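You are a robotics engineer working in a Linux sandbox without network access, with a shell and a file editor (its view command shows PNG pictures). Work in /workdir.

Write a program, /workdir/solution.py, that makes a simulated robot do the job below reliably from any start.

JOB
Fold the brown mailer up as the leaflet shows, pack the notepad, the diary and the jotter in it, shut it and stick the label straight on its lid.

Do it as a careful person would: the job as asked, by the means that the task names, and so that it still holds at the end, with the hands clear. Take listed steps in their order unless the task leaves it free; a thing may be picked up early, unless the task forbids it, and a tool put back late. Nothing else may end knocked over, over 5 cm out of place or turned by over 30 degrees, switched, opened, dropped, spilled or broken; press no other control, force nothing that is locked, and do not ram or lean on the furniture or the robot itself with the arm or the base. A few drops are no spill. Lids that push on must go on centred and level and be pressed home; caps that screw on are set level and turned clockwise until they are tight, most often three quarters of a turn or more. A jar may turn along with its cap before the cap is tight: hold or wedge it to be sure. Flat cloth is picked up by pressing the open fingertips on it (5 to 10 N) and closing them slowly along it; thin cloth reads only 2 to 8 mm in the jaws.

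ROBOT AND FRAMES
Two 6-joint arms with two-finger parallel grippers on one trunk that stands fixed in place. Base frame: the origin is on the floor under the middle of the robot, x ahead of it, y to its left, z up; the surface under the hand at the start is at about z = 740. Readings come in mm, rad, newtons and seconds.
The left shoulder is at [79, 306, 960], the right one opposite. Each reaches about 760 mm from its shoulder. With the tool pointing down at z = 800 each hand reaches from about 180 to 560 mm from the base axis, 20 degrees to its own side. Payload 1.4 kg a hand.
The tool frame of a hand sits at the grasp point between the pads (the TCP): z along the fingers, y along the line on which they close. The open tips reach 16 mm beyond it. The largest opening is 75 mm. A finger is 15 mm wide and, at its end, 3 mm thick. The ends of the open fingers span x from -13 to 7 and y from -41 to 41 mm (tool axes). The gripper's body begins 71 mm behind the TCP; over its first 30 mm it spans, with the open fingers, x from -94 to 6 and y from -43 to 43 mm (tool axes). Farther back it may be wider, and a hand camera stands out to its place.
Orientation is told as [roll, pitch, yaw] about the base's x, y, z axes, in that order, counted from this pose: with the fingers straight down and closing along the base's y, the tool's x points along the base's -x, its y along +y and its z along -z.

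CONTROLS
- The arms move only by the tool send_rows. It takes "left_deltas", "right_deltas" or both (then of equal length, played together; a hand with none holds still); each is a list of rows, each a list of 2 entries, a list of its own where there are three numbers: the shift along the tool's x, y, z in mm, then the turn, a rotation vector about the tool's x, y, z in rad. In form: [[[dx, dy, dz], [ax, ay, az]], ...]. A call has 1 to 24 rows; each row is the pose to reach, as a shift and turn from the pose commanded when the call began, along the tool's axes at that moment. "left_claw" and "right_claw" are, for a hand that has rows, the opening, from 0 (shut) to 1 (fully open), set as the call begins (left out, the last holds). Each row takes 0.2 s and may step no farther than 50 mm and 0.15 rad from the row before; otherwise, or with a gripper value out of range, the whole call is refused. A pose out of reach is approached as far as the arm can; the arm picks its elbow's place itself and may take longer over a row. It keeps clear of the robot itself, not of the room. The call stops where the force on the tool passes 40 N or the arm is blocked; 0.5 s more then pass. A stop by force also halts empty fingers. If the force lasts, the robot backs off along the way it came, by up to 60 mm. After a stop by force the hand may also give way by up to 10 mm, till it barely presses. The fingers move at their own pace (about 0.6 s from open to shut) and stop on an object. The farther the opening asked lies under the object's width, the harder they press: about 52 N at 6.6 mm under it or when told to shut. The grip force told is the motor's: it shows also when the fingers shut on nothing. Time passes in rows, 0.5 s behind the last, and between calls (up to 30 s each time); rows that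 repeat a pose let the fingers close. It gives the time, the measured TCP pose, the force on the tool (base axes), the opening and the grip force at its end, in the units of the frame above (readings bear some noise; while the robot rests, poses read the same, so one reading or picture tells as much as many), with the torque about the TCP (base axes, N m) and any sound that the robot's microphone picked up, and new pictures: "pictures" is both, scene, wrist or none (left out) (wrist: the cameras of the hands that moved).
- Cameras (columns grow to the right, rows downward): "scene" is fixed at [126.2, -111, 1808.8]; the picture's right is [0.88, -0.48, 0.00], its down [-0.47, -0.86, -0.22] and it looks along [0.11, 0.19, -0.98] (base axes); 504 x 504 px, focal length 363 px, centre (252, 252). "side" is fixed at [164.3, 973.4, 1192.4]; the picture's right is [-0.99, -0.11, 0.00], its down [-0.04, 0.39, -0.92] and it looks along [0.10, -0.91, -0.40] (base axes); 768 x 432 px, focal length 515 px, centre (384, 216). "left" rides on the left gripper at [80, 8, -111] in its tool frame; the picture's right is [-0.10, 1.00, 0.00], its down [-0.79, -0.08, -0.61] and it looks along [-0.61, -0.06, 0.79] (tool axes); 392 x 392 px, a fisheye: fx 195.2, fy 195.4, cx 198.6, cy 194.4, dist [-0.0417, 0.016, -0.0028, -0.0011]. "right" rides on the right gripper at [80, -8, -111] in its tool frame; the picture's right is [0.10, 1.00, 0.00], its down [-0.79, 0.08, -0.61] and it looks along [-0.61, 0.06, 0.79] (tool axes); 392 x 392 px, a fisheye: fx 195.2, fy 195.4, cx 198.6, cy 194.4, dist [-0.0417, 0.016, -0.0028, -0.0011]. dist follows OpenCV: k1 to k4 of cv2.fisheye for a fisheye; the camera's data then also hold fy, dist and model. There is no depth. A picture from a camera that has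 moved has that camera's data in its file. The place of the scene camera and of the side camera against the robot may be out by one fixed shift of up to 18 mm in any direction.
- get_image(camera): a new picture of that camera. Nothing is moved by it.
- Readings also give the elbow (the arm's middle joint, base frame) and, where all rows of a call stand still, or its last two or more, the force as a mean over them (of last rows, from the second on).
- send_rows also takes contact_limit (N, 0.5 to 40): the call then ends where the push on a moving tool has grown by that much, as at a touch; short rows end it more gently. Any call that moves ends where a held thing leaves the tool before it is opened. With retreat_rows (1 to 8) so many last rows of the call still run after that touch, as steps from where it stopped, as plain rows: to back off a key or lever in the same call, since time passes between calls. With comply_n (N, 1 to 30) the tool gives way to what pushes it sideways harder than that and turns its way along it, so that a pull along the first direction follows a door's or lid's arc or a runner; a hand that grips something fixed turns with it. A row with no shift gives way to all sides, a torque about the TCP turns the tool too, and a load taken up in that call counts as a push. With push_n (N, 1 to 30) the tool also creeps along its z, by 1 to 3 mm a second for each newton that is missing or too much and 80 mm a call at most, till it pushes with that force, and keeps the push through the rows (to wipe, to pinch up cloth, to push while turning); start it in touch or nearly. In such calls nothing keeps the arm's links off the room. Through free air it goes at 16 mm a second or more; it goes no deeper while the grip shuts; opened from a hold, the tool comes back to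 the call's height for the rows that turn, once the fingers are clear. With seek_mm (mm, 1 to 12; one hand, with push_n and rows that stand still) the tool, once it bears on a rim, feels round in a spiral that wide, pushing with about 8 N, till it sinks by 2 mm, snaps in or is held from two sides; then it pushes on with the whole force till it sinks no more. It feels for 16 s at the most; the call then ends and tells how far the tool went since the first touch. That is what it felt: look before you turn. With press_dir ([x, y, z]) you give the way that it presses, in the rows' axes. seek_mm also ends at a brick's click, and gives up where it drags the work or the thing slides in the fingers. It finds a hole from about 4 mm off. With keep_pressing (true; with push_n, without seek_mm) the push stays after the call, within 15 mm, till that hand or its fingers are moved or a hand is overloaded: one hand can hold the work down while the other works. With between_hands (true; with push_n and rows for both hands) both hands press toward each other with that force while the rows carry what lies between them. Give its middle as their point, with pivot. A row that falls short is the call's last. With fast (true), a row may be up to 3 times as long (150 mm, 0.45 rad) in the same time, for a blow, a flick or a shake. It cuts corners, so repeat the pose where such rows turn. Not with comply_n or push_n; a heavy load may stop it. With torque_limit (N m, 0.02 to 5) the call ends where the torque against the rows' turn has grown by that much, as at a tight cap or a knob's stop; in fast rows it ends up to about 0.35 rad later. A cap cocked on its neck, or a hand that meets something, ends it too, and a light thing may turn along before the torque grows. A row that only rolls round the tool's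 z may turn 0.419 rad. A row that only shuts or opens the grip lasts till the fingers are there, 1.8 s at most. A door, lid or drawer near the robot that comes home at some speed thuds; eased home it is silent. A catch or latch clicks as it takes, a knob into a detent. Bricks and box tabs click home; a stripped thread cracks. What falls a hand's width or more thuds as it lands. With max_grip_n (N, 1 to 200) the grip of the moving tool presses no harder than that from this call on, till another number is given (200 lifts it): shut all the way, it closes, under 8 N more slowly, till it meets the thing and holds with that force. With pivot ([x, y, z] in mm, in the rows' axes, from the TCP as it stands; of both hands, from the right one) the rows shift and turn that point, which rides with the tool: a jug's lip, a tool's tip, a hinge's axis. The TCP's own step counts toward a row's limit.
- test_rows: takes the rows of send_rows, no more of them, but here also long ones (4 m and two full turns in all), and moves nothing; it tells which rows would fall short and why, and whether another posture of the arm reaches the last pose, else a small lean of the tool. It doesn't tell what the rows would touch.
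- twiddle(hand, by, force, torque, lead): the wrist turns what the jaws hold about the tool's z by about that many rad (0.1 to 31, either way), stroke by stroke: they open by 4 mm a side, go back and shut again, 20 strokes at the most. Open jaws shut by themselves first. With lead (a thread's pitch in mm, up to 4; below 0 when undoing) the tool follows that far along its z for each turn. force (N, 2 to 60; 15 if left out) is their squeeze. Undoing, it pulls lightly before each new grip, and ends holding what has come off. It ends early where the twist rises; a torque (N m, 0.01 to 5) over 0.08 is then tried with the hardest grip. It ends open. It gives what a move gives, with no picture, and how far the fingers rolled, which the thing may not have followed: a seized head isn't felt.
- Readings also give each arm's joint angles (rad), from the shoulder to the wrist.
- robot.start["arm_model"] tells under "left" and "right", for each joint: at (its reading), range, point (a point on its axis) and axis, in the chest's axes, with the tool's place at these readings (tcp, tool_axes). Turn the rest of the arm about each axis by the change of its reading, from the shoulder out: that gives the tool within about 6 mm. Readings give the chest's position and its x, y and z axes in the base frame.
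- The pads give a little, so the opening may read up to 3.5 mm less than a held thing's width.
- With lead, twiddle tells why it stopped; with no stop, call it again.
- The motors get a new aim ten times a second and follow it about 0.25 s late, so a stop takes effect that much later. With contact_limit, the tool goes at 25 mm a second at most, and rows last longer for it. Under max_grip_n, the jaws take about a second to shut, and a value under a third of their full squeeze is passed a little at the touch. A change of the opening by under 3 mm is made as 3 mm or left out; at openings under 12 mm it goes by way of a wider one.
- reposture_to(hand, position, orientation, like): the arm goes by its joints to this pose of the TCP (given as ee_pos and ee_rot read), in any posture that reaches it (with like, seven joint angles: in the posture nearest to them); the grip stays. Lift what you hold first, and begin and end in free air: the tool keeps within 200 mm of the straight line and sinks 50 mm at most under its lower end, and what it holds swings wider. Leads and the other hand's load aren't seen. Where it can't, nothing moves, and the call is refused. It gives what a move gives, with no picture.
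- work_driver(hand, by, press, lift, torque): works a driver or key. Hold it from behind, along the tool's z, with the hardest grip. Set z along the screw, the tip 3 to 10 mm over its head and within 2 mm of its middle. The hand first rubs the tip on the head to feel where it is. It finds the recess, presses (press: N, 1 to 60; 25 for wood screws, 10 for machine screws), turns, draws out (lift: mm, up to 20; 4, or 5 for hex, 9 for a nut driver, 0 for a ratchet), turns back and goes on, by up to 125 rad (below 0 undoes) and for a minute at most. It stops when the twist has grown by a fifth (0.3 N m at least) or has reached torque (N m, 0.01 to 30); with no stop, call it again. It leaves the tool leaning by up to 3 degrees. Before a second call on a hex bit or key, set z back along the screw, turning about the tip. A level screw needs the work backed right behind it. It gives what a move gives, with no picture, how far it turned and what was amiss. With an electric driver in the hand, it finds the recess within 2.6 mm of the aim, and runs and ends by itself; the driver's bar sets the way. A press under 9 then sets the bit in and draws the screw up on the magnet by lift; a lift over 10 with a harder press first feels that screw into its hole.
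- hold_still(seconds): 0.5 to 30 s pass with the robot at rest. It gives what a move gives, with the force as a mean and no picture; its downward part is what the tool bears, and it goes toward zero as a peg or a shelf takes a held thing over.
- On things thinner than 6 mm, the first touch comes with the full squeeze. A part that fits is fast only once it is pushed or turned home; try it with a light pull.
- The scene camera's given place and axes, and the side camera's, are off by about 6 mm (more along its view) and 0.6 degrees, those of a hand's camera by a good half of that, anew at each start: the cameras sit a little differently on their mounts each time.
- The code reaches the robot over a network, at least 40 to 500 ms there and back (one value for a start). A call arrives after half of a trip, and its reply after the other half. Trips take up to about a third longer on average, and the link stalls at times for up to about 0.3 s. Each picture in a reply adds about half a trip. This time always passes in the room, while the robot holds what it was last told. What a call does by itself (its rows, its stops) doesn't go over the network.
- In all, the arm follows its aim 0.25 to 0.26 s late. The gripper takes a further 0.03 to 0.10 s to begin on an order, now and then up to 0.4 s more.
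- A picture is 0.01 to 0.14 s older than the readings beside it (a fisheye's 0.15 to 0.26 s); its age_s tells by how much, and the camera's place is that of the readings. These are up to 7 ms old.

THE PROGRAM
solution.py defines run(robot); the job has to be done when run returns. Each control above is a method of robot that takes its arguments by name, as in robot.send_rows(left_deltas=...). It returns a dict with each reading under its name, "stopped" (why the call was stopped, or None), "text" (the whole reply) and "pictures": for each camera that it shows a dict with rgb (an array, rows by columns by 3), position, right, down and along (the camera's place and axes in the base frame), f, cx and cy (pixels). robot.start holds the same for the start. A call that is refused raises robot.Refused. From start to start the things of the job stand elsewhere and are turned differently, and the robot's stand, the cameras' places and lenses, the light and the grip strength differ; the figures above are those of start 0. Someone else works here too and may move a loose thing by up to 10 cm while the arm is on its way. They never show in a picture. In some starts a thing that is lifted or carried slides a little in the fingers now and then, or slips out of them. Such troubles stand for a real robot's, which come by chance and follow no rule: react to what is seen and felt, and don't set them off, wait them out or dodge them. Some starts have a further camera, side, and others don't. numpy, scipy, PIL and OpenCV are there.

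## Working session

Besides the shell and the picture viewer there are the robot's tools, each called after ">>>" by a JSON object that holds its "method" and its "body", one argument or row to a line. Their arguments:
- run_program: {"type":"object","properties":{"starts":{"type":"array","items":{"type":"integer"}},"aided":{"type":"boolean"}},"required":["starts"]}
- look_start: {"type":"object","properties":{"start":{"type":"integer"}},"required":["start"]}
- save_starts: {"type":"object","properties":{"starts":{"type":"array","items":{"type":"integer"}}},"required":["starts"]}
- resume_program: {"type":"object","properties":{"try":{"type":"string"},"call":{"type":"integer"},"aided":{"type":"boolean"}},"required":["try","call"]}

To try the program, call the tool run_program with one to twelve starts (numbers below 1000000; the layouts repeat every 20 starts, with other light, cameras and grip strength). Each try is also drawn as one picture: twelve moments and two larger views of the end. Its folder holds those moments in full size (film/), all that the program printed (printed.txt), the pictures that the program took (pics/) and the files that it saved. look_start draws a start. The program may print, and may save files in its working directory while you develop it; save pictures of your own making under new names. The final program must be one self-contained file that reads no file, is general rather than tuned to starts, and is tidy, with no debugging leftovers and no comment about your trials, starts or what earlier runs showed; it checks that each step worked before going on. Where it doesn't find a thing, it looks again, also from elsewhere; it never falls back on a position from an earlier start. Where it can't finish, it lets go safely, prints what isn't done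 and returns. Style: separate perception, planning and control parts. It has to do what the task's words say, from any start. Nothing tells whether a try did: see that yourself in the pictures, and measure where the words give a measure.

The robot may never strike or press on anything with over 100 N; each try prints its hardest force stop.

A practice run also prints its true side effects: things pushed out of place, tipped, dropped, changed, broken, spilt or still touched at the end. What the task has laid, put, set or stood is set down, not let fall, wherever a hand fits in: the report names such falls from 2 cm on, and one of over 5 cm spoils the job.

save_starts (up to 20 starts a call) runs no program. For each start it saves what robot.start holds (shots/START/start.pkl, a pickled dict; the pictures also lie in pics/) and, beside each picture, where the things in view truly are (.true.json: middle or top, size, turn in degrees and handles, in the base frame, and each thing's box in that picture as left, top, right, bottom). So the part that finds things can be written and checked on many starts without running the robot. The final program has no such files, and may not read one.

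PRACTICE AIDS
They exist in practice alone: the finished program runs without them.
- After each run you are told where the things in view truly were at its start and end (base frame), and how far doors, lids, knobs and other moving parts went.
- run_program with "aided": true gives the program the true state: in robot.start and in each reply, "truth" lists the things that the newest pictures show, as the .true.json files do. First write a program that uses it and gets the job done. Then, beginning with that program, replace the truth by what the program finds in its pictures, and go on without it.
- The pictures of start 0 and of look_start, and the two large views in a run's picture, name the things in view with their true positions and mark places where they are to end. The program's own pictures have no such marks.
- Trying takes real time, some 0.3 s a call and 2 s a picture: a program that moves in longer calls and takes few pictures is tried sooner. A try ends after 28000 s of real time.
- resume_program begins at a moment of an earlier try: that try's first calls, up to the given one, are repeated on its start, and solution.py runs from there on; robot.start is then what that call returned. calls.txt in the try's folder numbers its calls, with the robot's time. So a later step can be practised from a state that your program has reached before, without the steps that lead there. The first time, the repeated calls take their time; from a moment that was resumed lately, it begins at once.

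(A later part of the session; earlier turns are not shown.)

>>> {"method": "run_program", "body": {
  "starts": [54,70,66,63,60,42,49,51,52,53,55,58],
  "aided": true
}}

```text
start 54: the program ran to its end; ended at 758 s after 539 calls; force stops 1, the hardest at 40 N; side effects: none; picture: runs/146_start54/film.png
truly, at the start (base frame, mm): brown mailer middle [360.0, 73.0, 741.0], turned -90.0 degrees; notepad middle [290.0, 380.0, 748.0], turned -83.0 degrees; brown mailer inside top [364.0, 72.0, 743.0], turned -90.0 degrees; diary middle [402.0, 365.0, 748.0], turned 111.0 degrees; jotter middle [539.0, 346.0, 748.0], turned -61.0 degrees; label middle [404.0, -226.0, 815.0], turned -97.0 degrees; label feeder middle [442.0, -230.0, 777.0], turned -97.0 degrees; brown mailer left front ear middle [274.0, 204.0, 741.0], turned to -0.0 degrees (shut 90.0, open 0.0); brown mailer left inner wall middle [361.0, 274.0, 741.0], turned to 0.0 degrees (shut 90.0, open 0.0); brown mailer left wall top middle [361.0, 242.0, 741.0], turned to 0.0 degrees (shut 90.0, open 0.0); brown mailer left outer wall middle [361.0, 210.0, 741.0], turned to -0.0 degrees (shut 90.0, open 0.0); brown mailer right inner wall middle [359.0, -129.0, 741.0], turned to 0.0 degrees (shut 90.0, open 0.0); brown mailer left back ear middle [447.0, 203.0, 741.0], turned to 0.0 degrees (shut 90.0, open 0.0); brown mailer front wall middle [272.0, 73.0, 741.0], turned to 0.0 degrees (shut 90.0, open 0.0); brown mailer right wall top middle [360.0, -97.0, 741.0], turned to 0.0 degrees (shut 90.0, open 0.0); brown mailer back wall middle [448.0, 72.0, 741.0], turned to -0.0 degrees (shut 90.0, open 0.0)
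truly, at the end (base frame, mm): brown mailer inside top [359.0, 4.0, 743.0], turned -89.0 degrees; label middle [357.0, -16.0, 799.0], turned -89.0 degrees; brown mailer lid middle [355.0, 4.0, 797.0], turned to 91.1 degrees (shut 90.0, open 0.0); brown mailer right wall top middle [357.0, -101.0, 800.0], turned to 78.2 degrees (shut 90.0, open 0.0); brown mailer back wall middle [413.0, 5.0, 771.0], turned to 91.2 degrees (shut 90.0, open 0.0); brown mailer left wall top middle [354.0, 109.0, 799.0], turned to 91.2 degrees (shut 90.0, open 0.0); brown mailer tuck flap middle [299.0, 3.0, 769.0], turned to 88.5 degrees (shut 90.0, open 0.0); brown mailer right inner wall middle [357.0, -97.0, 772.0], turned to 100.9 degrees (shut 90.0, open 0.0); brown mailer front wall middle [296.0, 3.0, 770.0], turned to 89.2 degrees (shut 90.0, open 0.0); brown mailer right outer wall middle [357.0, -104.0, 771.0], turned to 89.6 degrees (shut 90.0, open 0.0); brown mailer left inner wall middle [354.0, 106.0, 771.0], turned to 88.1 degrees (shut 90.0, open 0.0); brown mailer left outer wall middle [353.0, 113.0, 771.0], turned to 89.5 degrees (shut 90.0, open 0.0); label feeder middle [442.0, -230.0, 777.0], turned -97.0 degrees; leaflet middle [792.0, 124.0, 873.0], turned -94.0 degrees
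truly, parts that move: brown mailer left front ear turns from 90 (shut) to 0 (open) degrees: -0 at the start, -26.6 to 163 on the way, 89.5 at the end; brown mailer left inner wall turns from 90 (shut) to 0 (open) degrees: 0 at the start, 0 to 108 on the way, 88.1 at the end; brown mailer left wall top turns from 90 (shut) to 0 (open) degrees: 0 at the start, 0 to 98.5 on the way, 91.2 at the end; brown mailer left outer wall turns from 90 (shut) to 0 (open) degrees: -0 at the start, -0 to 90.4 on the way, 89.5 at the end; brown mailer right inner wall turns from 90 (shut) to 0 (open) degrees: 0 at the start, 0 to 112.3 on the way, 100.9 at the end; brown mailer left back ear turns from 90 (shut) to 0 (open) degrees: 0 at the start, 0 to 172 on the way, 89.5 at the end; brown mailer front wall turns from 90 (shut) to 0 (open) degrees: 0 at the start, 0 to 146.1 on the way, 89.2 at the end; brown mailer right wall top turns from 90 (shut) to 0 (open) degrees: 0 at the start, 0 to 89.6 on the way, 78.2 at the end

start 70: the program ran to its end; ended at 928 s after 519 calls; force stops 0; side effects: none; picture: runs/146_start70/film.png
truly, at the start (base frame, mm): brown mailer middle [249.0, -35.0, 741.0], turned -81.0 degrees; notepad middle [499.0, 280.0, 748.0], turned -34.0 degrees; brown mailer inside top [253.0, -35.0, 743.0], turned -81.0 degrees; diary middle [220.0, 232.0, 748.0], turned 175.0 degrees; jotter middle [486.0, 165.0, 748.0], turned -14.0 degrees; label middle [357.0, -345.0, 815.0], turned -126.0 degrees; brown mailer left back ear middle [313.0, 108.0, 741.0], turned to 0.0 degrees (shut 90.0, open 0.0); brown mailer left lid wing middle [403.0, 109.0, 741.0], turned to 0.0 degrees (shut 90.0, open 0.0); brown mailer left inner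 wall middle [217.0, 164.0, 741.0], turned to 0.0 degrees (shut 90.0, open 0.0); brown mailer left wall top middle [222.0, 132.0, 741.0], turned to 0.0 degrees (shut 90.0, open 0.0); brown mailer right outer wall middle [270.0, -171.0, 741.0], turned to 0.0 degrees (shut 90.0, open 0.0); brown mailer left outer wall middle [227.0, 100.0, 741.0], turned to 0.0 degrees (shut 90.0, open 0.0); brown mailer back wall middle [336.0, -21.0, 741.0], turned to -0.0 degrees (shut 90.0, open 0.0); brown mailer right back ear middle [355.0, -151.0, 741.0], turned to 0.0 degrees (shut 90.0, open 0.0); brown mailer front wall middle [162.0, -49.0, 741.0], turned to 0.0 degrees (shut 90.0, open 0.0); brown mailer right wall top middle [275.0, -203.0, 741.0], turned to 0.0 degrees (shut 90.0, open 0.0)
truly, at the end (base frame, mm): brown mailer middle [351.0, -1.0, 741.0], turned -91.0 degrees; brown mailer inside top [355.0, -1.0, 743.0], turned -91.0 degrees; label middle [353.0, -24.0, 800.0], turned -91.0 degrees; brown mailer lid middle [352.0, -1.0, 797.0], turned to 91.2 degrees (shut 90.0, open 0.0); brown mailer right wall top middle [349.0, -106.0, 800.0], turned to 80.3 degrees (shut 90.0, open 0.0); brown mailer back wall middle [410.0, -2.0, 771.0], turned to 91.1 degrees (shut 90.0, open 0.0); brown mailer left wall top middle [353.0, 105.0, 800.0], turned to 84.2 degrees (shut 90.0, open 0.0); brown mailer right inner wall middle [349.0, -102.0, 772.0], turned to 98.9 degrees (shut 90.0, open 0.0); brown mailer tuck flap middle [295.0, 1.0, 769.0], turned to 88.4 degrees (shut 90.0, open 0.0); brown mailer front wall middle [292.0, 1.0, 770.0], turned to 89.3 degrees (shut 90.0, open 0.0); brown mailer right outer wall middle [349.0, -109.0, 771.0], turned to 89.6 degrees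 (shut 90.0, open 0.0); brown mailer left inner wall middle [353.0, 101.0, 772.0], turned to 95.0 degrees (shut 90.0, open 0.0); brown mailer left outer wall middle [353.0, 108.0, 771.0], turned to 89.5 degrees (shut 90.0, open 0.0); label feeder middle [388.0, -367.0, 777.0], turned -126.0 degrees; leaflet middle [740.0, -122.0, 873.0], turned -84.0 degrees
truly, parts that move: brown mailer left back ear turns from 90 (shut) to 0 (open) degrees: 0 at the start, 0 to 172 on the way, 89.5 at the end; brown mailer left lid wing turns from 90 (shut) to 0 (open) degrees: 0 at the start, 0 to 172 on the way, 102.7 at the end; brown mailer left inner wall turns from 90 (shut) to 0 (open) degrees: 0 at the start, 0 to 102.8 on the way, 95 at the end; brown mailer left wall top turns from 90 (shut) to 0 (open) degrees: 0 at the start, 0 to 98.7 on the way, 84.2 at the end; brown mailer right outer wall turns from 90 (shut) to 0 (open) degrees: 0 at the start, 0 to 90.4 on the way, 89.6 at the end; brown mailer left outer wall turns from 90 (shut) to 0 (open) degrees: 0 at the start, 0 to 90.4 on the way, 89.5 at the end; brown mailer back wall turns from 90 (shut) to 0 (open) degrees: -0 at the start, -0 to 92 on the way, 91.1 at the end; brown mailer right back ear turns from 90 (shut) to 0 (open) degrees: 0 at the start, 0 to 172 on the way, 89.5 at the end

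start 66: the program ran to its end; ended at 403 s after 311 calls; force stops 0; side effects: none; picture: runs/146_start66/film.png
truly, at the start (base frame, mm): brown mailer middle [308.0, 43.0, 741.0], turned -94.0 degrees; notepad middle [228.0, 411.0, 748.0], turned -172.0 degrees; brown mailer inside top [312.0, 43.0, 743.0], turned -94.0 degrees; diary middle [419.0, 458.0, 748.0], turned -47.0 degrees; jotter middle [546.0, 340.0, 748.0], turned 119.0 degrees; label middle [406.0, -203.0, 815.0], turned -95.0 degrees; brown mailer front wall middle [221.0, 48.0, 741.0], turned to 0.0 degrees (shut 90.0, open 0.0); brown mailer right front ear middle [213.0, -82.0, 741.0], turned to -0.0 degrees (shut 90.0, open 0.0); brown mailer right outer wall middle [299.0, -94.0, 741.0], turned to 0.0 degrees (shut 90.0, open 0.0); brown mailer back wall middle [396.0, 37.0, 741.0], turned to -0.0 degrees (shut 90.0, open 0.0); brown mailer left front ear middle [230.0, 179.0, 741.0], turned to -0.0 degrees (shut 90.0, open 0.0); brown mailer left outer wall middle [317.0, 180.0, 741.0], turned to 0.0 degrees (shut 90.0, open 0.0); brown mailer right wall top middle [297.0, -127.0, 741.0], turned to 0.0 degrees (shut 90.0, open 0.0); brown mailer right back ear middle [386.0, -93.0, 741.0], turned to 0.0 degrees (shut 90.0, open 0.0); brown mailer left wall top middle [319.0, 212.0, 741.0], turned to 0.0 degrees (shut 90.0, open 0.0); brown mailer right inner wall middle [295.0, -158.0, 741.0], turned to 0.0 degrees (shut 90.0, open 0.0)
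truly, at the end (base frame, mm): brown mailer middle [334.0, 120.0, 778.0], turned -79.0 degrees; notepad middle [280.0, 456.0, 748.0], turned -172.0 degrees; brown mailer inside top [338.0, 121.0, 776.0], turned -79.0 degrees; diary middle [419.0, 458.0, 748.0], turned -47.0 degrees; jotter middle [421.0, 596.0, 748.0], turned 120.0 degrees; label middle [406.0, -203.0, 815.0], turned -95.0 degrees; brown mailer right front ear middle [292.0, -22.0, 830.0], turned to 0.1 degrees (shut 90.0, open 0.0); brown mailer front wall middle [265.0, 106.0, 831.0], turned to 0.1 degrees (shut 90.0, open 0.0); brown mailer right outer wall middle [361.0, -15.0, 778.0], turned to 0.1 degrees (shut 90.0, open 0.0); brown mailer left inner wall middle [294.0, 318.0, 779.0], turned to -0.0 degrees (shut 90.0, open 0.0); brown mailer right wall top middle [367.0, -47.0, 778.0], turned to 0.3 degrees (shut 90.0, open 0.0); brown mailer left wall top middle [300.0, 286.0, 778.0], turned to 0.2 degrees (shut 90.0, open 0.0); brown mailer right inner wall middle [374.0, -78.0, 778.0], turned to -0.0 degrees (shut 90.0, open 0.0); brown mailer left front ear middle [240.0, 235.0, 830.0], turned to 0.0 degrees (shut 90.0, open 0.0); brown mailer left outer wall middle [306.0, 255.0, 778.0], turned to 0.7 degrees (shut 90.0, open 0.0); brown mailer left back ear middle [381.0, 263.0, 742.0], turned to 0.0 degrees (shut 90.0, open 0.0)
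truly, parts that move: brown mailer front wall turns from 90 (shut) to 0 (open) degrees: 0 at the start, -0.3 to 14.8 on the way, 0.1 at the end; brown mailer right front ear turns from 90 (shut) to 0 (open) degrees: -0 at the start, -0 to 0.2 on the way, 0.1 at the end; brown mailer right outer wall turns from 90 (shut) to 0 (open) degrees: 0 at the start, 0 to 0.7 on the way, 0.1 at the end; brown mailer back wall turns from 90 (shut) to 0 (open) degrees: -0 at the start, -0 to 82.3 on the way, 37.1 at the end; brown mailer left front ear turns from 90 (shut) to 0 (open) degrees: -0 at the start, -0 to -0 on the way, 0 at the end; brown mailer left outer wall turns from 90 (shut) to 0 (open) degrees: 0 at the start, 0 to 0.7 on the way, 0.7 at the end; brown mailer right wall top turns from 90 (shut) to 0 (open) degrees: 0 at the start, 0 to 0.4 on the way, 0.3 at the end; brown mailer right back ear turns from 90 (shut) to 0 (open) degrees: 0 at the start, 0 to 0.1 on the way, 0.1 at the end

start 63: the program ran to its end; ended at 570 s after 395 calls; force stops 1, the hardest at 40 N; side effects: none; picture: runs/146_start63/film.png
truly, at the start (base frame, mm): brown mailer middle [353.0, 103.0, 741.0], turned -89.0 degrees; notepad middle [314.0, 564.0, 748.0], turned 166.0 degrees; brown mailer inside top [357.0, 104.0, 743.0], turned -89.0 degrees; diary middle [454.0, 553.0, 748.0], turned -152.0 degrees; jotter middle [511.0, 375.0, 748.0], turned 42.0 degrees; label middle [245.0, -223.0, 815.0], turned -55.0 degrees; brown mailer front wall middle [265.0, 102.0, 741.0], turned to 0.0 degrees (shut 90.0, open 0.0); brown mailer right front ear middle [269.0, -29.0, 741.0], turned to -0.0 degrees (shut 90.0, open 0.0); brown mailer right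 outer wall middle [356.0, -34.0, 741.0], turned to -0.0 degrees (shut 90.0, open 0.0); brown mailer right wall top middle [356.0, -66.0, 741.0], turned to 0.0 degrees (shut 90.0, open 0.0); brown mailer left inner wall middle [350.0, 305.0, 741.0], turned to 0.0 degrees (shut 90.0, open 0.0); brown mailer right inner wall middle [357.0, -98.0, 741.0], turned to 0.0 degrees (shut 90.0, open 0.0); brown mailer back wall middle [441.0, 105.0, 741.0], turned to -0.0 degrees (shut 90.0, open 0.0); brown mailer right back ear middle [442.0, -26.0, 741.0], turned to 0.0 degrees (shut 90.0, open 0.0); brown mailer left front ear middle [264.0, 233.0, 741.0], turned to -0.0 degrees (shut 90.0, open 0.0); brown mailer left wall top middle [350.0, 273.0, 741.0], turned to 0.0 degrees (shut 90.0, open 0.0)
truly, at the end (base frame, mm): brown mailer middle [392.0, 141.0, 742.0], turned -65.0 degrees; notepad middle [314.0, 564.0, 748.0], turned 166.0 degrees; brown mailer inside top [395.0, 143.0, 743.0], turned -65.0 degrees; diary middle [454.0, 553.0, 748.0], turned -152.0 degrees; jotter middle [530.0, 434.0, 748.0], turned 46.0 degrees; label middle [245.0, -223.0, 815.0], turned -55.0 degrees; brown mailer left outer wall middle [333.0, 265.0, 741.0], turned to -0.0 degrees (shut 90.0, open 0.0); brown mailer left wall top middle [319.0, 295.0, 742.0], turned to 0.4 degrees (shut 90.0, open 0.0); brown mailer left inner wall middle [305.0, 323.0, 742.0], turned to -0.0 degrees (shut 90.0, open 0.0); brown mailer left front ear middle [257.0, 222.0, 742.0], turned to -0.0 degrees (shut 90.0, open 0.0); brown mailer left back ear middle [414.0, 297.0, 742.0], turned to 0.5 degrees (shut 90.0, open 0.0); brown mailer front wall middle [312.0, 103.0, 742.0], turned to 1.0 degrees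 (shut 90.0, open 0.0); brown mailer back wall middle [471.0, 179.0, 742.0], turned to 0.0 degrees (shut 90.0, open 0.0); brown mailer left lid wing middle [500.0, 323.0, 746.0], turned to 10.8 degrees (shut 90.0, open 0.0); brown mailer lid middle [549.0, 216.0, 741.0], turned to -0.0 degrees (shut 90.0, open 0.0); brown mailer right front ear middle [369.0, -14.0, 742.0], turned to 0.9 degrees (shut 90.0, open 0.0)
truly, parts that move: brown mailer front wall turns from 90 (shut) to 0 (open) degrees: 0 at the start, 0 to 8.8 on the way, 1 at the end; brown mailer right front ear turns from 90 (shut) to 0 (open) degrees: -0 at the start, -0 to 1.3 on the way, 0.9 at the end; brown mailer right outer wall turns from 90 (shut) to 0 (open) degrees: -0 at the start, -5.4 to 1.1 on the way, 0 at the end; brown mailer right wall top turns from 90 (shut) to 0 (open) degrees: 0 at the start, 0 to 1.2 on the way, 0.9 at the end; brown mailer left inner wall turns from 90 (shut) to 0 (open) degrees: 0 at the start, -0.2 to 0.5 on the way, -0 at the end; brown mailer right inner wall turns from 90 (shut) to 0 (open) degrees: 0 at the start, 0 to 1.1 on the way, 1 at the end; brown mailer back wall turns from 90 (shut) to 0 (open) degrees: -0 at the start, -1.2 to 5.5 on the way, 0 at the end; brown mailer right back ear turns from 90 (shut) to 0 (open) degrees: 0 at the start, 0 to 1 on the way, 0.6 at the end

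start 60: the program ran to its end; ended at 728 s after 530 calls; force stops 0; side effects: none; picture: runs/146_start60/film.png
truly, at the start (base frame, mm): brown mailer middle [283.0, 55.0, 741.0], turned -73.0 degrees; notepad middle [237.0, 468.0, 748.0], turned -161.0 degrees; brown mailer inside top [287.0, 56.0, 743.0], turned -73.0 degrees; diary middle [304.0, 347.0, 748.0], turned 148.0 degrees; jotter middle [506.0, 322.0, 748.0], turned -61.0 degrees; label middle [294.0, -278.0, 815.0], turned -73.0 degrees; brown mailer front wall middle [200.0, 28.0, 741.0], turned to 0.0 degrees (shut 90.0, open 0.0); brown mailer right outer wall middle [325.0, -76.0, 741.0], turned to 0.0 degrees (shut 90.0, open 0.0); brown mailer right front ear middle [240.0, -96.0, 741.0], turned to -0.0 degrees (shut 90.0, open 0.0); brown mailer back wall middle [368.0, 81.0, 741.0], turned to -0.0 degrees (shut 90.0, open 0.0); brown mailer right wall top middle [335.0, -107.0, 741.0], turned to 0.0 degrees (shut 90.0, open 0.0); brown mailer right back ear middle [406.0, -44.0, 741.0], turned to 0.0 degrees (shut 90.0, open 0.0); brown mailer right inner wall middle [344.0, -138.0, 741.0], turned to 0.0 degrees (shut 90.0, open 0.0); brown mailer left outer wall middle [242.0, 186.0, 741.0], turned to 0.0 degrees (shut 90.0, open 0.0); brown mailer left front ear middle [161.0, 154.0, 741.0], turned to -0.0 degrees (shut 90.0, open 0.0); brown mailer lid middle [450.0, 107.0, 741.0], turned to -0.0 degrees (shut 90.0, open 0.0)
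truly, at the end (base frame, mm): brown mailer inside top [439.0, -2.0, 743.0], turned -84.0 degrees; label middle [439.0, -22.0, 799.0], turned -85.0 degrees; brown mailer lid middle [436.0, -3.0, 797.0], turned to 91.2 degrees (shut 90.0, open 0.0); brown mailer right wall top middle [446.0, -107.0, 800.0], turned to 81.7 degrees (shut 90.0, open 0.0); brown mailer back wall middle [493.0, 3.0, 771.0], turned to 91.1 degrees (shut 90.0, open 0.0); brown mailer left wall top middle [425.0, 102.0, 800.0], turned to 85.4 degrees (shut 90.0, open 0.0); brown mailer tuck flap middle [379.0, -9.0, 769.0], turned to 88.3 degrees (shut 90.0, open 0.0); brown mailer front wall middle [376.0, -9.0, 770.0], turned to 89.4 degrees (shut 90.0, open 0.0); brown mailer right inner wall middle [446.0, -104.0, 772.0], turned to 97.5 degrees (shut 90.0, open 0.0); brown mailer left lid wing middle [426.0, 89.0, 776.0], turned to 101.8 degrees (shut 90.0, open 0.0); brown mailer right outer wall middle [446.0, -111.0, 771.0], turned to 89.6 degrees (shut 90.0, open 0.0); brown mailer left inner wall middle [425.0, 98.0, 772.0], turned to 93.9 degrees (shut 90.0, open 0.0); label feeder middle [331.0, -267.0, 777.0], turned -73.0 degrees; brown mailer left outer wall middle [424.0, 105.0, 771.0], turned to 89.5 degrees (shut 90.0, open 0.0); brown mailer left front ear middle [392.0, 98.0, 769.0], turned to 89.5 degrees (shut 90.0, open 0.0); leaflet middle [758.0, -22.0, 873.0], turned -90.0 degrees
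truly, parts that move: brown mailer front wall turns from 90 (shut) to 0 (open) degrees: 0 at the start, 0 to 162 on the way, 89.4 at the end; brown mailer right outer wall turns from 90 (shut) to 0 (open) degrees: 0 at the start, 0 to 90.4 on the way, 89.6 at the end; brown mailer right front ear turns from 90 (shut) to 0 (open) degrees: -0 at the start, -78.8 to 167.8 on the way, 89.5 at the end; brown mailer back wall turns from 90 (shut) to 0 (open) degrees: -0 at the start, -0 to 92.3 on the way, 91.1 at the end; brown mailer right wall top turns from 90 (shut) to 0 (open) degrees: 0 at the start, 0 to 98.3 on the way, 81.7 at the end; brown mailer right back ear turns from 90 (shut) to 0 (open) degrees: 0 at the start, 0 to 172 on the way, 89.5 at the end; brown mailer right inner wall turns from 90 (shut) to 0 (open) degrees: 0 at the start, 0 to 103.5 on the way, 97.5 at the end; brown mailer left outer wall turns from 90 (shut) to 0 (open) degrees: 0 at the start, 0 to 90.4 on the way, 89.5 at the end

start 42: the program ran to its end; ended at 625 s after 358 calls; force stops 0; side effects: order box is still touched; picture: runs/146_start42/film.png
truly, at the start (base frame, mm): brown mailer middle [403.0, 29.0, 741.0], turned -122.0 degrees; notepad middle [375.0, 424.0, 748.0], turned -41.0 degrees; brown mailer inside top [406.0, 27.0, 743.0], turned -122.0 degrees; diary middle [430.0, 302.0, 748.0], turned 110.0 degrees; jotter middle [638.0, 253.0, 748.0], turned -19.0 degrees; label middle [423.0, -355.0, 815.0], turned -111.0 degrees; brown mailer left front ear middle [400.0, 186.0, 741.0], turned to -0.0 degrees (shut 90.0, open 0.0); label feeder middle [459.0, -369.0, 777.0], turned -111.0 degrees; brown mailer front wall middle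 [329.0, 76.0, 741.0], turned to 0.0 degrees (shut 90.0, open 0.0); brown mailer left outer wall middle [477.0, 145.0, 741.0], turned to -0.0 degrees (shut 90.0, open 0.0); brown mailer left wall top middle [494.0, 172.0, 741.0], turned to 0.0 degrees (shut 90.0, open 0.0); brown mailer left inner wall middle [511.0, 199.0, 741.0], turned to 0.0 degrees (shut 90.0, open 0.0); brown mailer left back ear middle [546.0, 93.0, 741.0], turned to 0.0 degrees (shut 90.0, open 0.0); brown mailer right front ear middle [259.0, -35.0, 741.0], turned to -0.0 degrees (shut 90.0, open 0.0); brown mailer right inner wall middle [295.0, -141.0, 741.0], turned to 0.0 degrees (shut 90.0, open 0.0); brown mailer back wall middle [477.0, -18.0, 741.0], turned to -0.0 degrees (shut 90.0, open 0.0)
truly, at the end (base frame, mm): brown mailer middle [345.0, 2.0, 741.0], turned -83.0 degrees; notepad middle [375.0, 424.0, 748.0], turned -41.0 degrees; brown mailer inside top [349.0, 2.0, 743.0], turned -83.0 degrees; diary middle [475.0, 328.0, 748.0], turned 110.0 degrees; jotter middle [541.0, 423.0, 748.0], turned -19.0 degrees; label middle [423.0, -355.0, 815.0], turned -111.0 degrees; brown mailer right front ear middle [325.0, -108.0, 770.0], turned to 87.0 degrees (shut 90.0, open 0.0); brown mailer right outer wall middle [361.0, -124.0, 764.0], turned to 49.8 degrees (shut 90.0, open 0.0); brown mailer front wall middle [286.0, -6.0, 770.0], turned to 88.8 degrees (shut 90.0, open 0.0); brown mailer left lid wing middle [463.0, 132.0, 831.0], turned to 38.9 degrees (shut 90.0, open 0.0); brown mailer right back ear middle [419.0, -94.0, 780.0], turned to 90.6 degrees (shut 90.0, open 0.0); brown mailer right wall top middle [364.0, -144.0, 789.0], turned to 15.3 degrees (shut 90.0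, open 0.0); brown mailer back wall middle [424.0, 12.0, 761.0], turned to 43.2 degrees (shut 90.0, open 0.0); brown mailer right inner wall middle [365.0, -157.0, 818.0], turned to 1.3 degrees (shut 90.0, open 0.0); brown mailer left back ear middle [392.0, 114.0, 780.0], turned to 90.2 degrees (shut 90.0, open 0.0); brown mailer lid middle [486.0, 20.0, 821.0], turned to 0.6 degrees (shut 90.0, open 0.0)
truly, parts that move: brown mailer left front ear turns from 90 (shut) to 0 (open) degrees: -0 at the start, -78.9 to 166.2 on the way, 86.1 at the end; brown mailer front wall turns from 90 (shut) to 0 (open) degrees: 0 at the start, 0 to 161.9 on the way, 88.8 at the end; brown mailer left outer wall turns from 90 (shut) to 0 (open) degrees: -0 at the start, -0 to 1.7 on the way, 0.2 at the end; brown mailer left wall top turns from 90 (shut) to 0 (open) degrees: 0 at the start, 0 to 0.3 on the way, 0.1 at the end; brown mailer left inner wall turns from 90 (shut) to 0 (open) degrees: 0 at the start, -0.1 to 0 on the way, -0.1 at the end; brown mailer left back ear turns from 90 (shut) to 0 (open) degrees: 0 at the start, 0 to 172 on the way, 90.2 at the end; brown mailer right front ear turns from 90 (shut) to 0 (open) degrees: -0 at the start, -78.9 to 166.8 on the way, 87 at the end; brown mailer right inner wall turns from 90 (shut) to 0 (open) degrees: 0 at the start, 0 to 11.8 on the way, 1.3 at the end

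start 49: the program ran to its end; ended at 1017 s after 671 calls; force stops 0; side effects: none; picture: runs/146_start49/film.png
truly, at the start (base frame, mm): brown mailer middle [421.0, -20.0, 741.0], turned -69.0 degrees; notepad middle [482.0, 272.0, 748.0], turned -30.0 degrees; brown mailer inside top [425.0, -19.0, 743.0], turned -69.0 degrees; diary middle [471.0, 402.0, 748.0], turned 72.0 degrees; jotter middle [633.0, 285.0, 748.0], turned 145.0 degrees; label middle [440.0, -356.0, 815.0], turned -63.0 degrees; brown mailer left inner wall middle [347.0, 167.0, 741.0], turned to 0.0 degrees (shut 90.0, open 0.0); brown mailer front wall middle [339.0, -52.0, 741.0], turned to 0.0 degrees (shut 90.0, open 0.0); brown mailer left wall top middle [359.0, 138.0, 741.0], turned to 0.0 degrees (shut 90.0, open 0.0); brown mailer right front ear middle [388.0, -174.0, 741.0], turned to -0.0 degrees (shut 90.0, open 0.0); brown mailer left outer wall middle [371.0, 108.0, 741.0], turned to -0.0 degrees (shut 90.0, open 0.0); brown mailer left back ear middle [454.0, 133.0, 741.0], turned to 0.0 degrees (shut 90.0, open 0.0); brown mailer left front ear middle [292.0, 70.0, 741.0], turned to -0.0 degrees (shut 90.0, open 0.0); brown mailer right outer wall middle [471.0, -148.0, 741.0], turned to -0.0 degrees (shut 90.0, open 0.0); brown mailer right wall top middle [483.0, -178.0, 741.0], turned to 0.0 degrees (shut 90.0, open 0.0); brown mailer right inner wall middle [495.0, -208.0, 741.0], turned to 0.0 degrees (shut 90.0, open 0.0)
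truly, at the end (base frame, mm): brown mailer inside top [344.0, -15.0, 743.0], turned -88.0 degrees; label middle [345.0, -35.0, 799.0], turned -89.0 degrees; brown mailer lid middle [341.0, -15.0, 797.0], turned to 91.1 degrees (shut 90.0, open 0.0); brown mailer back wall middle [399.0, -13.0, 771.0], turned to 91.2 degrees (shut 90.0, open 0.0); brown mailer right wall top middle [344.0, -120.0, 800.0], turned to 77.5 degrees (shut 90.0, open 0.0); brown mailer left wall top middle [337.0, 90.0, 800.0], turned to 81.0 degrees (shut 90.0, open 0.0); brown mailer tuck flap middle [284.0, -17.0, 769.0], turned to 88.5 degrees (shut 90.0, open 0.0); brown mailer front wall middle [281.0, -17.0, 770.0], turned to 89.2 degrees (shut 90.0, open 0.0); brown mailer right inner wall middle [343.0, -117.0, 772.0], turned to 101.7 degrees (shut 90.0, open 0.0); brown mailer right outer wall middle [344.0, -124.0, 771.0], turned to 89.7 degrees (shut 90.0, open 0.0); brown mailer left inner wall middle [337.0, 86.0, 772.0], turned to 98.2 degrees (shut 90.0, open 0.0); brown mailer left outer wall middle [337.0, 93.0, 771.0], turned to 89.6 degrees (shut 90.0, open 0.0); label feeder middle [474.0, -339.0, 777.0], turned -63.0 degrees
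truly, parts that move: brown mailer left inner wall turns from 90 (shut) to 0 (open) degrees: 0 at the start, 0 to 106.1 on the way, 98.2 at the end; brown mailer front wall turns from 90 (shut) to 0 (open) degrees: 0 at the start, 0 to 161.9 on the way, 89.2 at the end; brown mailer left wall top turns from 90 (shut) to 0 (open) degrees: 0 at the start, 0 to 98.1 on the way, 81 at the end; brown mailer right front ear turns from 90 (shut) to 0 (open) degrees: -0 at the start, -78.8 to 172 on the way, 89.5 at the end; brown mailer left outer wall turns from 90 (shut) to 0 (open) degrees: -0 at the start, -0 to 89.8 on the way, 89.6 at the end; brown mailer left back ear turns from 90 (shut) to 0 (open) degrees: 0 at the start, 0 to 172 on the way, 89.5 at the end; brown mailer left front ear turns from 90 (shut) to 0 (open) degrees: -0 at the start, -78.8 to 164.9 on the way, 89.5 at the end; brown mailer right outer wall turns from 90 (shut) to 0 (open) degrees: -0 at the start, -0 to 90.4 on the way, 89.7 at the end

start 51: the program ran to its end; ended at 903 s after 561 calls; force stops 0; side effects: none; picture: runs/146_start51/film.png
truly, at the start (base frame, mm): brown mailer middle [311.0, -78.0, 741.0], turned -88.0 degrees; notepad middle [530.0, 156.0, 748.0], turned -173.0 degrees; brown mailer inside top [315.0, -78.0, 743.0], turned -88.0 degrees; diary middle [258.0, 266.0, 748.0], turned 30.0 degrees; jotter middle [434.0, 324.0, 748.0], turned -120.0 degrees; label middle [398.0, -483.0, 815.0], turned -56.0 degrees; brown mailer left inner wall middle [303.0, 124.0, 741.0], turned to 0.0 degrees (shut 90.0, open 0.0); brown mailer left wall top middle [304.0, 92.0, 741.0], turned to 0.0 degrees (shut 90.0, open 0.0); brown mailer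 left outer wall middle [305.0, 60.0, 741.0], turned to 0.0 degrees (shut 90.0, open 0.0); brown mailer right outer wall middle [316.0, -215.0, 741.0], turned to 0.0 degrees (shut 90.0, open 0.0); brown mailer front wall middle [223.0, -81.0, 741.0], turned to 0.0 degrees (shut 90.0, open 0.0); brown mailer left back ear middle [392.0, 57.0, 741.0], turned to 0.0 degrees (shut 90.0, open 0.0); brown mailer right front ear middle [229.0, -212.0, 741.0], turned to -0.0 degrees (shut 90.0, open 0.0); brown mailer back wall middle [399.0, -74.0, 741.0], turned to -0.0 degrees (shut 90.0, open 0.0); brown mailer right wall top middle [318.0, -247.0, 741.0], turned to 0.0 degrees (shut 90.0, open 0.0); brown mailer left front ear middle [219.0, 50.0, 741.0], turned to -0.0 degrees (shut 90.0, open 0.0)
truly, at the end (base frame, mm): brown mailer inside top [376.0, 2.0, 743.0], turned -74.0 degrees; label middle [376.0, -20.0, 799.0], turned -74.0 degrees; brown mailer lid middle [372.0, 1.0, 797.0], turned to 91.2 degrees (shut 90.0, open 0.0); brown mailer back wall middle [428.0, 16.0, 771.0], turned to 91.1 degrees (shut 90.0, open 0.0); brown mailer right wall top middle [400.0, -101.0, 800.0], turned to 80.5 degrees (shut 90.0, open 0.0); brown mailer left wall top middle [343.0, 102.0, 800.0], turned to 80.4 degrees (shut 90.0, open 0.0); brown mailer left lid wing middle [347.0, 90.0, 776.0], turned to 102.5 degrees (shut 90.0, open 0.0); brown mailer tuck flap middle [318.0, -15.0, 769.0], turned to 88.4 degrees (shut 90.0, open 0.0); brown mailer front wall middle [315.0, -15.0, 770.0], turned to 89.3 degrees (shut 90.0, open 0.0); brown mailer right inner wall middle [399.0, -97.0, 772.0], turned to 98.7 degrees (shut 90.0, open 0.0); brown mailer right outer wall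 middle [401.0, -104.0, 771.0], turned to 89.6 degrees (shut 90.0, open 0.0); brown mailer left inner wall middle [344.0, 98.0, 772.0], turned to 98.8 degrees (shut 90.0, open 0.0); brown mailer left outer wall middle [343.0, 105.0, 771.0], turned to 89.6 degrees (shut 90.0, open 0.0); label feeder middle [429.0, -462.0, 777.0], turned -56.0 degrees; leaflet middle [723.0, -131.0, 873.0], turned -85.0 degrees
truly, parts that move: brown mailer left inner wall turns from 90 (shut) to 0 (open) degrees: 0 at the start, 0 to 111.1 on the way, 98.8 at the end; brown mailer left wall top turns from 90 (shut) to 0 (open) degrees: 0 at the start, 0 to 98 on the way, 80.4 at the end; brown mailer left outer wall turns from 90 (shut) to 0 (open) degrees: 0 at the start, 0 to 90 on the way, 89.6 at the end; brown mailer right outer wall turns from 90 (shut) to 0 (open) degrees: 0 at the start, 0 to 90.4 on the way, 89.6 at the end; brown mailer front wall turns from 90 (shut) to 0 (open) degrees: 0 at the start, 0 to 162 on the way, 89.3 at the end; brown mailer left back ear turns from 90 (shut) to 0 (open) degrees: 0 at the start, 0 to 168.6 on the way, 89.5 at the end; brown mailer right front ear turns from 90 (shut) to 0 (open) degrees: -0 at the start, -78.9 to 172 on the way, 89.5 at the end; brown mailer back wall turns from 90 (shut) to 0 (open) degrees: -0 at the start, -0 to 92.3 on the way, 91.1 at the end

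start 52: the program ran to its end; ended at 834 s after 543 calls; force stops 0; side effects: none; picture: runs/146_start52/film.png
truly, at the start (base frame, mm): brown mailer middle [310.0, -102.0, 741.0], turned -79.0 degrees; notepad middle [219.0, 289.0, 748.0], turned 153.0 degrees; brown mailer inside top [314.0, -101.0, 743.0], turned -79.0 degrees; diary middle [435.0, 223.0, 748.0], turned 27.0 degrees; jotter middle [569.0, 172.0, 748.0], turned 1.0 degrees; label middle [361.0, -398.0, 815.0], turned -120.0 degrees; brown mailer left inner wall middle [270.0, 96.0, 741.0], turned to 0.0 degrees (shut 90.0, open 0.0); brown mailer left wall top middle [276.0, 65.0, 741.0], turned to 0.0 degrees (shut 90.0, open 0.0); brown mailer left back ear middle [369.0, 44.0, 741.0], turned to 0.0 degrees (shut 90.0, open 0.0); brown mailer front wall middle [224.0, -119.0, 741.0], turned to 0.0 degrees (shut 90.0, open 0.0); brown mailer left outer wall middle [283.0, 33.0, 741.0], turned to 0.0 degrees (shut 90.0, open 0.0); brown mailer left lid wing middle [459.0, 49.0, 741.0], turned to 0.0 degrees (shut 90.0, open 0.0); brown mailer back wall middle [397.0, -84.0, 741.0], turned to -0.0 degrees (shut 90.0, open 0.0); brown mailer right outer wall middle [338.0, -237.0, 741.0], turned to 0.0 degrees (shut 90.0, open 0.0); brown mailer right front ear middle [251.0, -248.0, 741.0], turned to -0.0 degrees (shut 90.0, open 0.0); brown mailer right back ear middle [421.0, -213.0, 741.0], turned to 0.0 degrees (shut 90.0, open 0.0)
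truly, at the end (base frame, mm): brown mailer inside top [373.0, -3.0, 743.0], turned -91.0 degrees; label middle [370.0, -24.0, 799.0], turned -91.0 degrees; brown mailer lid middle [369.0, -3.0, 797.0], turned to 91.1 degrees (shut 90.0, open 0.0); brown mailer right wall top middle [367.0, -108.0, 800.0], turned to 80.8 degrees (shut 90.0, open 0.0); brown mailer back wall middle [427.0, -4.0, 771.0], turned to 91.2 degrees (shut 90.0, open 0.0); brown mailer left wall top middle [371.0, 102.0, 800.0], turned to 81.4 degrees (shut 90.0, open 0.0); brown mailer right inner wall middle [367.0, -104.0, 772.0], turned to 98.4 degrees (shut 90.0, open 0.0); brown mailer tuck flap middle [313.0, -2.0, 769.0], turned to 88.5 degrees (shut 90.0, open 0.0); brown mailer front wall middle [310.0, -2.0, 770.0], turned to 89.2 degrees (shut 90.0, open 0.0); brown mailer right outer wall middle [367.0, -111.0, 771.0], turned to 89.6 degrees (shut 90.0, open 0.0); brown mailer left inner wall middle [371.0, 98.0, 772.0], turned to 97.8 degrees (shut 90.0, open 0.0); brown mailer left outer wall middle [371.0, 106.0, 771.0], turned to 89.6 degrees (shut 90.0, open 0.0); label feeder middle [394.0, -417.0, 777.0], turned -120.0 degrees; leaflet middle [704.0, -149.0, 873.0], turned -93.0 degrees
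truly, parts that move: brown mailer left inner wall turns from 90 (shut) to 0 (open) degrees: 0 at the start, 0 to 102.1 on the way, 97.8 at the end; brown mailer left wall top turns from 90 (shut) to 0 (open) degrees: 0 at the start, 0 to 98.2 on the way, 81.4 at the end; brown mailer left back ear turns from 90 (shut) to 0 (open) degrees: 0 at the start, 0 to 171.8 on the way, 89.5 at the end; brown mailer front wall turns from 90 (shut) to 0 (open) degrees: 0 at the start, 0 to 161.8 on the way, 89.2 at the end; brown mailer left outer wall turns from 90 (shut) to 0 (open) degrees: 0 at the start, 0 to 90.4 on the way, 89.6 at the end; brown mailer left lid wing turns from 90 (shut) to 0 (open) degrees: 0 at the start, 0 to 172 on the way, 102.3 at the end; brown mailer back wall turns from 90 (shut) to 0 (open) degrees: -0 at the start, -0 to 92.3 on the way, 91.2 at the end; brown mailer right outer wall turns from 90 (shut) to 0 (open) degrees: 0 at the start, 0 to 90.4 on the way, 89.6 at the end

start 53: the program ran to its end; ended at 823 s after 522 calls; force stops 0; side effects: none; picture: runs/146_start53/film.png
truly, at the start (base frame, mm): brown mailer middle [289.0, -46.0, 741.0], turned -97.0 degrees; notepad middle [358.0, 457.0, 748.0], turned 13.0 degrees; brown mailer inside top [293.0, -46.0, 743.0], turned -97.0 degrees; diary middle [345.0, 317.0, 748.0], turned 82.0 degrees; jotter middle [448.0, 310.0, 748.0], turned 53.0 degrees; label middle [386.0, -309.0, 815.0], turned -70.0 degrees; label feeder middle [422.0, -296.0, 777.0], turned -70.0 degrees; brown mailer right inner wall middle [264.0, -246.0, 741.0], turned to 0.0 degrees (shut 90.0, open 0.0); brown mailer left inner wall middle [315.0, 154.0, 741.0], turned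 to 0.0 degrees (shut 90.0, open 0.0); brown mailer left wall top middle [311.0, 123.0, 741.0], turned to 0.0 degrees (shut 90.0, open 0.0); brown mailer right wall top middle [268.0, -214.0, 741.0], turned to 0.0 degrees (shut 90.0, open 0.0); brown mailer left outer wall middle [307.0, 91.0, 741.0], turned to 0.0 degrees (shut 90.0, open 0.0); brown mailer right outer wall middle [272.0, -182.0, 741.0], turned to 0.0 degrees (shut 90.0, open 0.0); brown mailer left front ear middle [220.0, 95.0, 741.0], turned to -0.0 degrees (shut 90.0, open 0.0); brown mailer left back ear middle [392.0, 73.0, 741.0], turned to 0.0 degrees (shut 90.0, open 0.0); brown mailer right back ear middle [358.0, -187.0, 741.0], turned to 0.0 degrees (shut 90.0, open 0.0)
truly, at the end (base frame, mm): brown mailer middle [344.0, -7.0, 741.0], turned -89.0 degrees; brown mailer inside top [348.0, -7.0, 743.0], turned -89.0 degrees; label middle [347.0, -27.0, 800.0], turned -89.0 degrees; brown mailer lid middle [345.0, -7.0, 797.0], turned to 91.1 degrees (shut 90.0, open 0.0); brown mailer right wall top middle [346.0, -112.0, 800.0], turned to 81.1 degrees (shut 90.0, open 0.0); brown mailer back wall middle [403.0, -7.0, 771.0], turned to 91.2 degrees (shut 90.0, open 0.0); brown mailer left wall top middle [343.0, 98.0, 800.0], turned to 80.8 degrees (shut 90.0, open 0.0); brown mailer right lid wing middle [345.0, -99.0, 776.0], turned to 103.3 degrees (shut 90.0, open 0.0); brown mailer right inner wall middle [346.0, -109.0, 772.0], turned to 98.1 degrees (shut 90.0, open 0.0); brown mailer tuck flap middle [288.0, -8.0, 769.0], turned to 88.5 degrees (shut 90.0, open 0.0); brown mailer front wall middle [285.0, -8.0, 770.0], turned to 89.2 degrees (shut 90.0, open 0.0); brown mailer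 right outer wall middle [346.0, -116.0, 771.0], turned to 89.6 degrees (shut 90.0, open 0.0); brown mailer left inner wall middle [343.0, 94.0, 772.0], turned to 98.4 degrees (shut 90.0, open 0.0); brown mailer left outer wall middle [343.0, 101.0, 771.0], turned to 89.6 degrees (shut 90.0, open 0.0); label feeder middle [422.0, -296.0, 777.0], turned -70.0 degrees; leaflet middle [736.0, 24.0, 873.0], turned -81.0 degrees
truly, parts that move: brown mailer right inner wall turns from 90 (shut) to 0 (open) degrees: 0 at the start, 0 to 110.8 on the way, 98.1 at the end; brown mailer left inner wall turns from 90 (shut) to 0 (open) degrees: 0 at the start, 0 to 109.1 on the way, 98.4 at the end; brown mailer left wall top turns from 90 (shut) to 0 (open) degrees: 0 at the start, 0 to 98.7 on the way, 80.8 at the end; brown mailer right wall top turns from 90 (shut) to 0 (open) degrees: 0 at the start, 0 to 98.2 on the way, 81.1 at the end; brown mailer left outer wall turns from 90 (shut) to 0 (open) degrees: 0 at the start, 0 to 90.4 on the way, 89.6 at the end; brown mailer right outer wall turns from 90 (shut) to 0 (open) degrees: 0 at the start, 0 to 90.4 on the way, 89.6 at the end; brown mailer left front ear turns from 90 (shut) to 0 (open) degrees: -0 at the start, -78.9 to 168 on the way, 89.5 at the end; brown mailer left back ear turns from 90 (shut) to 0 (open) degrees: 0 at the start, 0 to 168.7 on the way, 89.5 at the end

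start 55: the program ran to its end; ended at 845 s after 526 calls; force stops 0; side effects: none; picture: runs/146_start55/film.png
truly, at the start (base frame, mm): brown mailer middle [322.0, -11.0, 741.0], turned -82.0 degrees; notepad middle [342.0, 322.0, 748.0], turned -13.0 degrees; brown mailer inside top [326.0, -10.0, 743.0], turned -82.0 degrees; diary middle [472.0, 390.0, 748.0], turned 6.0 degrees; jotter middle [472.0, 270.0, 748.0], turned -127.0 degrees; label middle [506.0, -268.0, 815.0], turned -88.0 degrees; brown mailer front wall middle [235.0, -23.0, 741.0], turned to 0.0 degrees (shut 90.0, open 0.0); brown mailer right front ear middle [254.0, -153.0, 741.0], turned to -0.0 degrees (shut 90.0, open 0.0); brown mailer right outer wall middle [341.0, -147.0, 741.0], turned to 0.0 degrees (shut 90.0, open 0.0); brown mailer left front ear middle [219.0, 107.0, 741.0], turned to -0.0 degrees (shut 90.0, open 0.0); brown mailer back wall middle [410.0, 1.0, 741.0], turned to -0.0 degrees (shut 90.0, open 0.0); brown mailer left inner wall middle [295.0, 189.0, 741.0], turned to 0.0 degrees (shut 90.0, open 0.0); brown mailer left outer wall middle [304.0, 125.0, 741.0], turned to 0.0 degrees (shut 90.0, open 0.0); brown mailer right wall top middle [345.0, -179.0, 741.0], turned to 0.0 degrees (shut 90.0, open 0.0); brown mailer left wall top middle [299.0, 157.0, 741.0], turned to 0.0 degrees (shut 90.0, open 0.0); brown mailer right back ear middle [426.0, -129.0, 741.0], turned to 0.0 degrees (shut 90.0, open 0.0)
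truly, at the end (base frame, mm): brown mailer inside top [347.0, -8.0, 743.0], turned -89.0 degrees; label middle [345.0, -30.0, 799.0], turned -89.0 degrees; brown mailer lid middle [343.0, -8.0, 797.0], turned to 91.1 degrees (shut 90.0, open 0.0); brown mailer right wall top middle [344.0, -114.0, 800.0], turned to 80.4 degrees (shut 90.0, open 0.0); brown mailer back wall middle [401.0, -8.0, 771.0], turned to 91.2 degrees (shut 90.0, open 0.0); brown mailer left wall top middle [341.0, 97.0, 800.0], turned to 80.6 degrees (shut 90.0, open 0.0); brown mailer tuck flap middle [286.0, -9.0, 769.0], turned to 88.5 degrees (shut 90.0, open 0.0); brown mailer right inner wall middle [344.0, -110.0, 772.0], turned to 98.8 degrees (shut 90.0, open 0.0); brown mailer front wall middle [283.0, -9.0, 770.0], turned to 89.2 degrees (shut 90.0, open 0.0); brown mailer right outer wall middle [344.0, -117.0, 771.0], turned to 89.6 degrees (shut 90.0, open 0.0); brown mailer left inner wall middle [341.0, 93.0, 772.0], turned to 98.6 degrees (shut 90.0, open 0.0); brown mailer left outer wall middle [341.0, 100.0, 771.0], turned to 89.6 degrees (shut 90.0, open 0.0); label feeder middle [544.0, -267.0, 777.0], turned -88.0 degrees; leaflet middle [779.0, -4.0, 873.0], turned -97.0 degrees
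truly, parts that move: brown mailer front wall turns from 90 (shut) to 0 (open) degrees: 0 at the start, 0 to 161.9 on the way, 89.2 at the end; brown mailer right front ear turns from 90 (shut) to 0 (open) degrees: -0 at the start, -78.8 to 172 on the way, 89.5 at the end; brown mailer right outer wall turns from 90 (shut) to 0 (open) degrees: 0 at the start, 0 to 90.4 on the way, 89.6 at the end; brown mailer left front ear turns from 90 (shut) to 0 (open) degrees: -0 at the start, -78.8 to 165.7 on the way, 89.5 at the end; brown mailer back wall turns from 90 (shut) to 0 (open) degrees: -0 at the start, -0 to 91.9 on the way, 91.2 at the end; brown mailer left inner wall turns from 90 (shut) to 0 (open) degrees: 0 at the start, 0 to 111 on the way, 98.6 at the end; brown mailer left outer wall turns from 90 (shut) to 0 (open) degrees: 0 at the start, 0 to 90.4 on the way, 89.6 at the end; brown mailer right wall top turns from 90 (shut) to 0 (open) degrees: 0 at the start, 0 to 98.5 on the way, 80.4 at the end

start 58: the program ran to its end; ended at 707 s after 502 calls; force stops 0; side effects: none; picture: runs/146_start58/film.png
truly, at the start (base frame, mm): brown mailer middle [407.0, -66.0, 741.0], turned -60.0 degrees; notepad middle [336.0, 329.0, 748.0], turned -76.0 degrees; brown mailer inside top [410.0, -64.0, 743.0], turned -60.0 degrees; diary middle [506.0, 238.0, 748.0], turned -119.0 degrees; jotter middle [491.0, 373.0, 748.0], turned 60.0 degrees; label middle [604.0, -322.0, 815.0], turned -59.0 degrees; brown mailer front wall middle [331.0, -109.0, 741.0], turned to 0.0 degrees (shut 90.0, open 0.0); brown mailer left front ear middle [267.0, 5.0, 741.0], turned to -0.0 degrees (shut 90.0, open 0.0); brown mailer left outer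 wall middle [339.0, 54.0, 741.0], turned to 0.0 degrees (shut 90.0, open 0.0); brown mailer left wall top middle [323.0, 82.0, 741.0], turned to 0.0 degrees (shut 90.0, open 0.0); brown mailer right front ear middle [397.0, -223.0, 741.0], turned to -0.0 degrees (shut 90.0, open 0.0); brown mailer back wall middle [483.0, -22.0, 741.0], turned to -0.0 degrees (shut 90.0, open 0.0); brown mailer right outer wall middle [475.0, -185.0, 741.0], turned to 0.0 degrees (shut 90.0, open 0.0); brown mailer left inner wall middle [307.0, 109.0, 741.0], turned to 0.0 degrees (shut 90.0, open 0.0); brown mailer left back ear middle [417.0, 91.0, 741.0], turned to 0.0 degrees (shut 90.0, open 0.0); brown mailer right wall top middle [491.0, -213.0, 741.0], turned to 0.0 degrees (shut 90.0, open 0.0)
truly, at the end (base frame, mm): brown mailer inside top [361.0, -4.0, 743.0], turned -91.0 degrees; label middle [359.0, -26.0, 799.0], turned -90.0 degrees; brown mailer lid middle [358.0, -4.0, 797.0], turned to 91.0 degrees (shut 90.0, open 0.0); brown mailer right wall top middle [356.0, -109.0, 800.0], turned to 84.5 degrees (shut 90.0, open 0.0); brown mailer back wall middle [416.0, -4.0, 771.0], turned to 91.3 degrees (shut 90.0, open 0.0); brown mailer left wall top middle [358.0, 101.0, 800.0], turned to 87.7 degrees (shut 90.0, open 0.0); brown mailer right inner wall middle [356.0, -105.0, 772.0], turned to 94.7 degrees (shut 90.0, open 0.0); brown mailer tuck flap middle [301.0, -3.0, 769.0], turned to 88.5 degrees (shut 90.0, open 0.0); brown mailer front wall middle [298.0, -3.0, 770.0], turned to 89.1 degrees (shut 90.0, open 0.0); brown mailer right outer wall middle [356.0, -112.0, 771.0], turned to 89.5 degrees (shut 90.0, open 0.0); brown mailer left inner wall middle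 [358.0, 98.0, 771.0], turned to 91.5 degrees (shut 90.0, open 0.0); brown mailer left outer wall middle [358.0, 105.0, 771.0], turned to 89.5 degrees (shut 90.0, open 0.0); label feeder middle [637.0, -303.0, 777.0], turned -59.0 degrees
truly, parts that move: brown mailer front wall turns from 90 (shut) to 0 (open) degrees: 0 at the start, 0 to 162 on the way, 89.1 at the end; brown mailer left front ear turns from 90 (shut) to 0 (open) degrees: -0 at the start, -78.8 to 166.7 on the way, 89.5 at the end; brown mailer left outer wall turns from 90 (shut) to 0 (open) degrees: 0 at the start, 0 to 90.4 on the way, 89.5 at the end; brown mailer left wall top turns from 90 (shut) to 0 (open) degrees: 0 at the start, 0 to 98.4 on the way, 87.7 at the end; brown mailer right front ear turns from 90 (shut) to 0 (open) degrees: -0 at the start, -78.8 to 172 on the way, 89.5 at the end; brown mailer back wall turns from 90 (shut) to 0 (open) degrees: -0 at the start, -0 to 92.3 on the way, 91.3 at the end; brown mailer right outer wall turns from 90 (shut) to 0 (open) degrees: 0 at the start, 0 to 90.4 on the way, 89.5 at the end; brown mailer left inner wall turns from 90 (shut) to 0 (open) degrees: 0 at the start, 0 to 110.9 on the way, 91.5 at the end
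```

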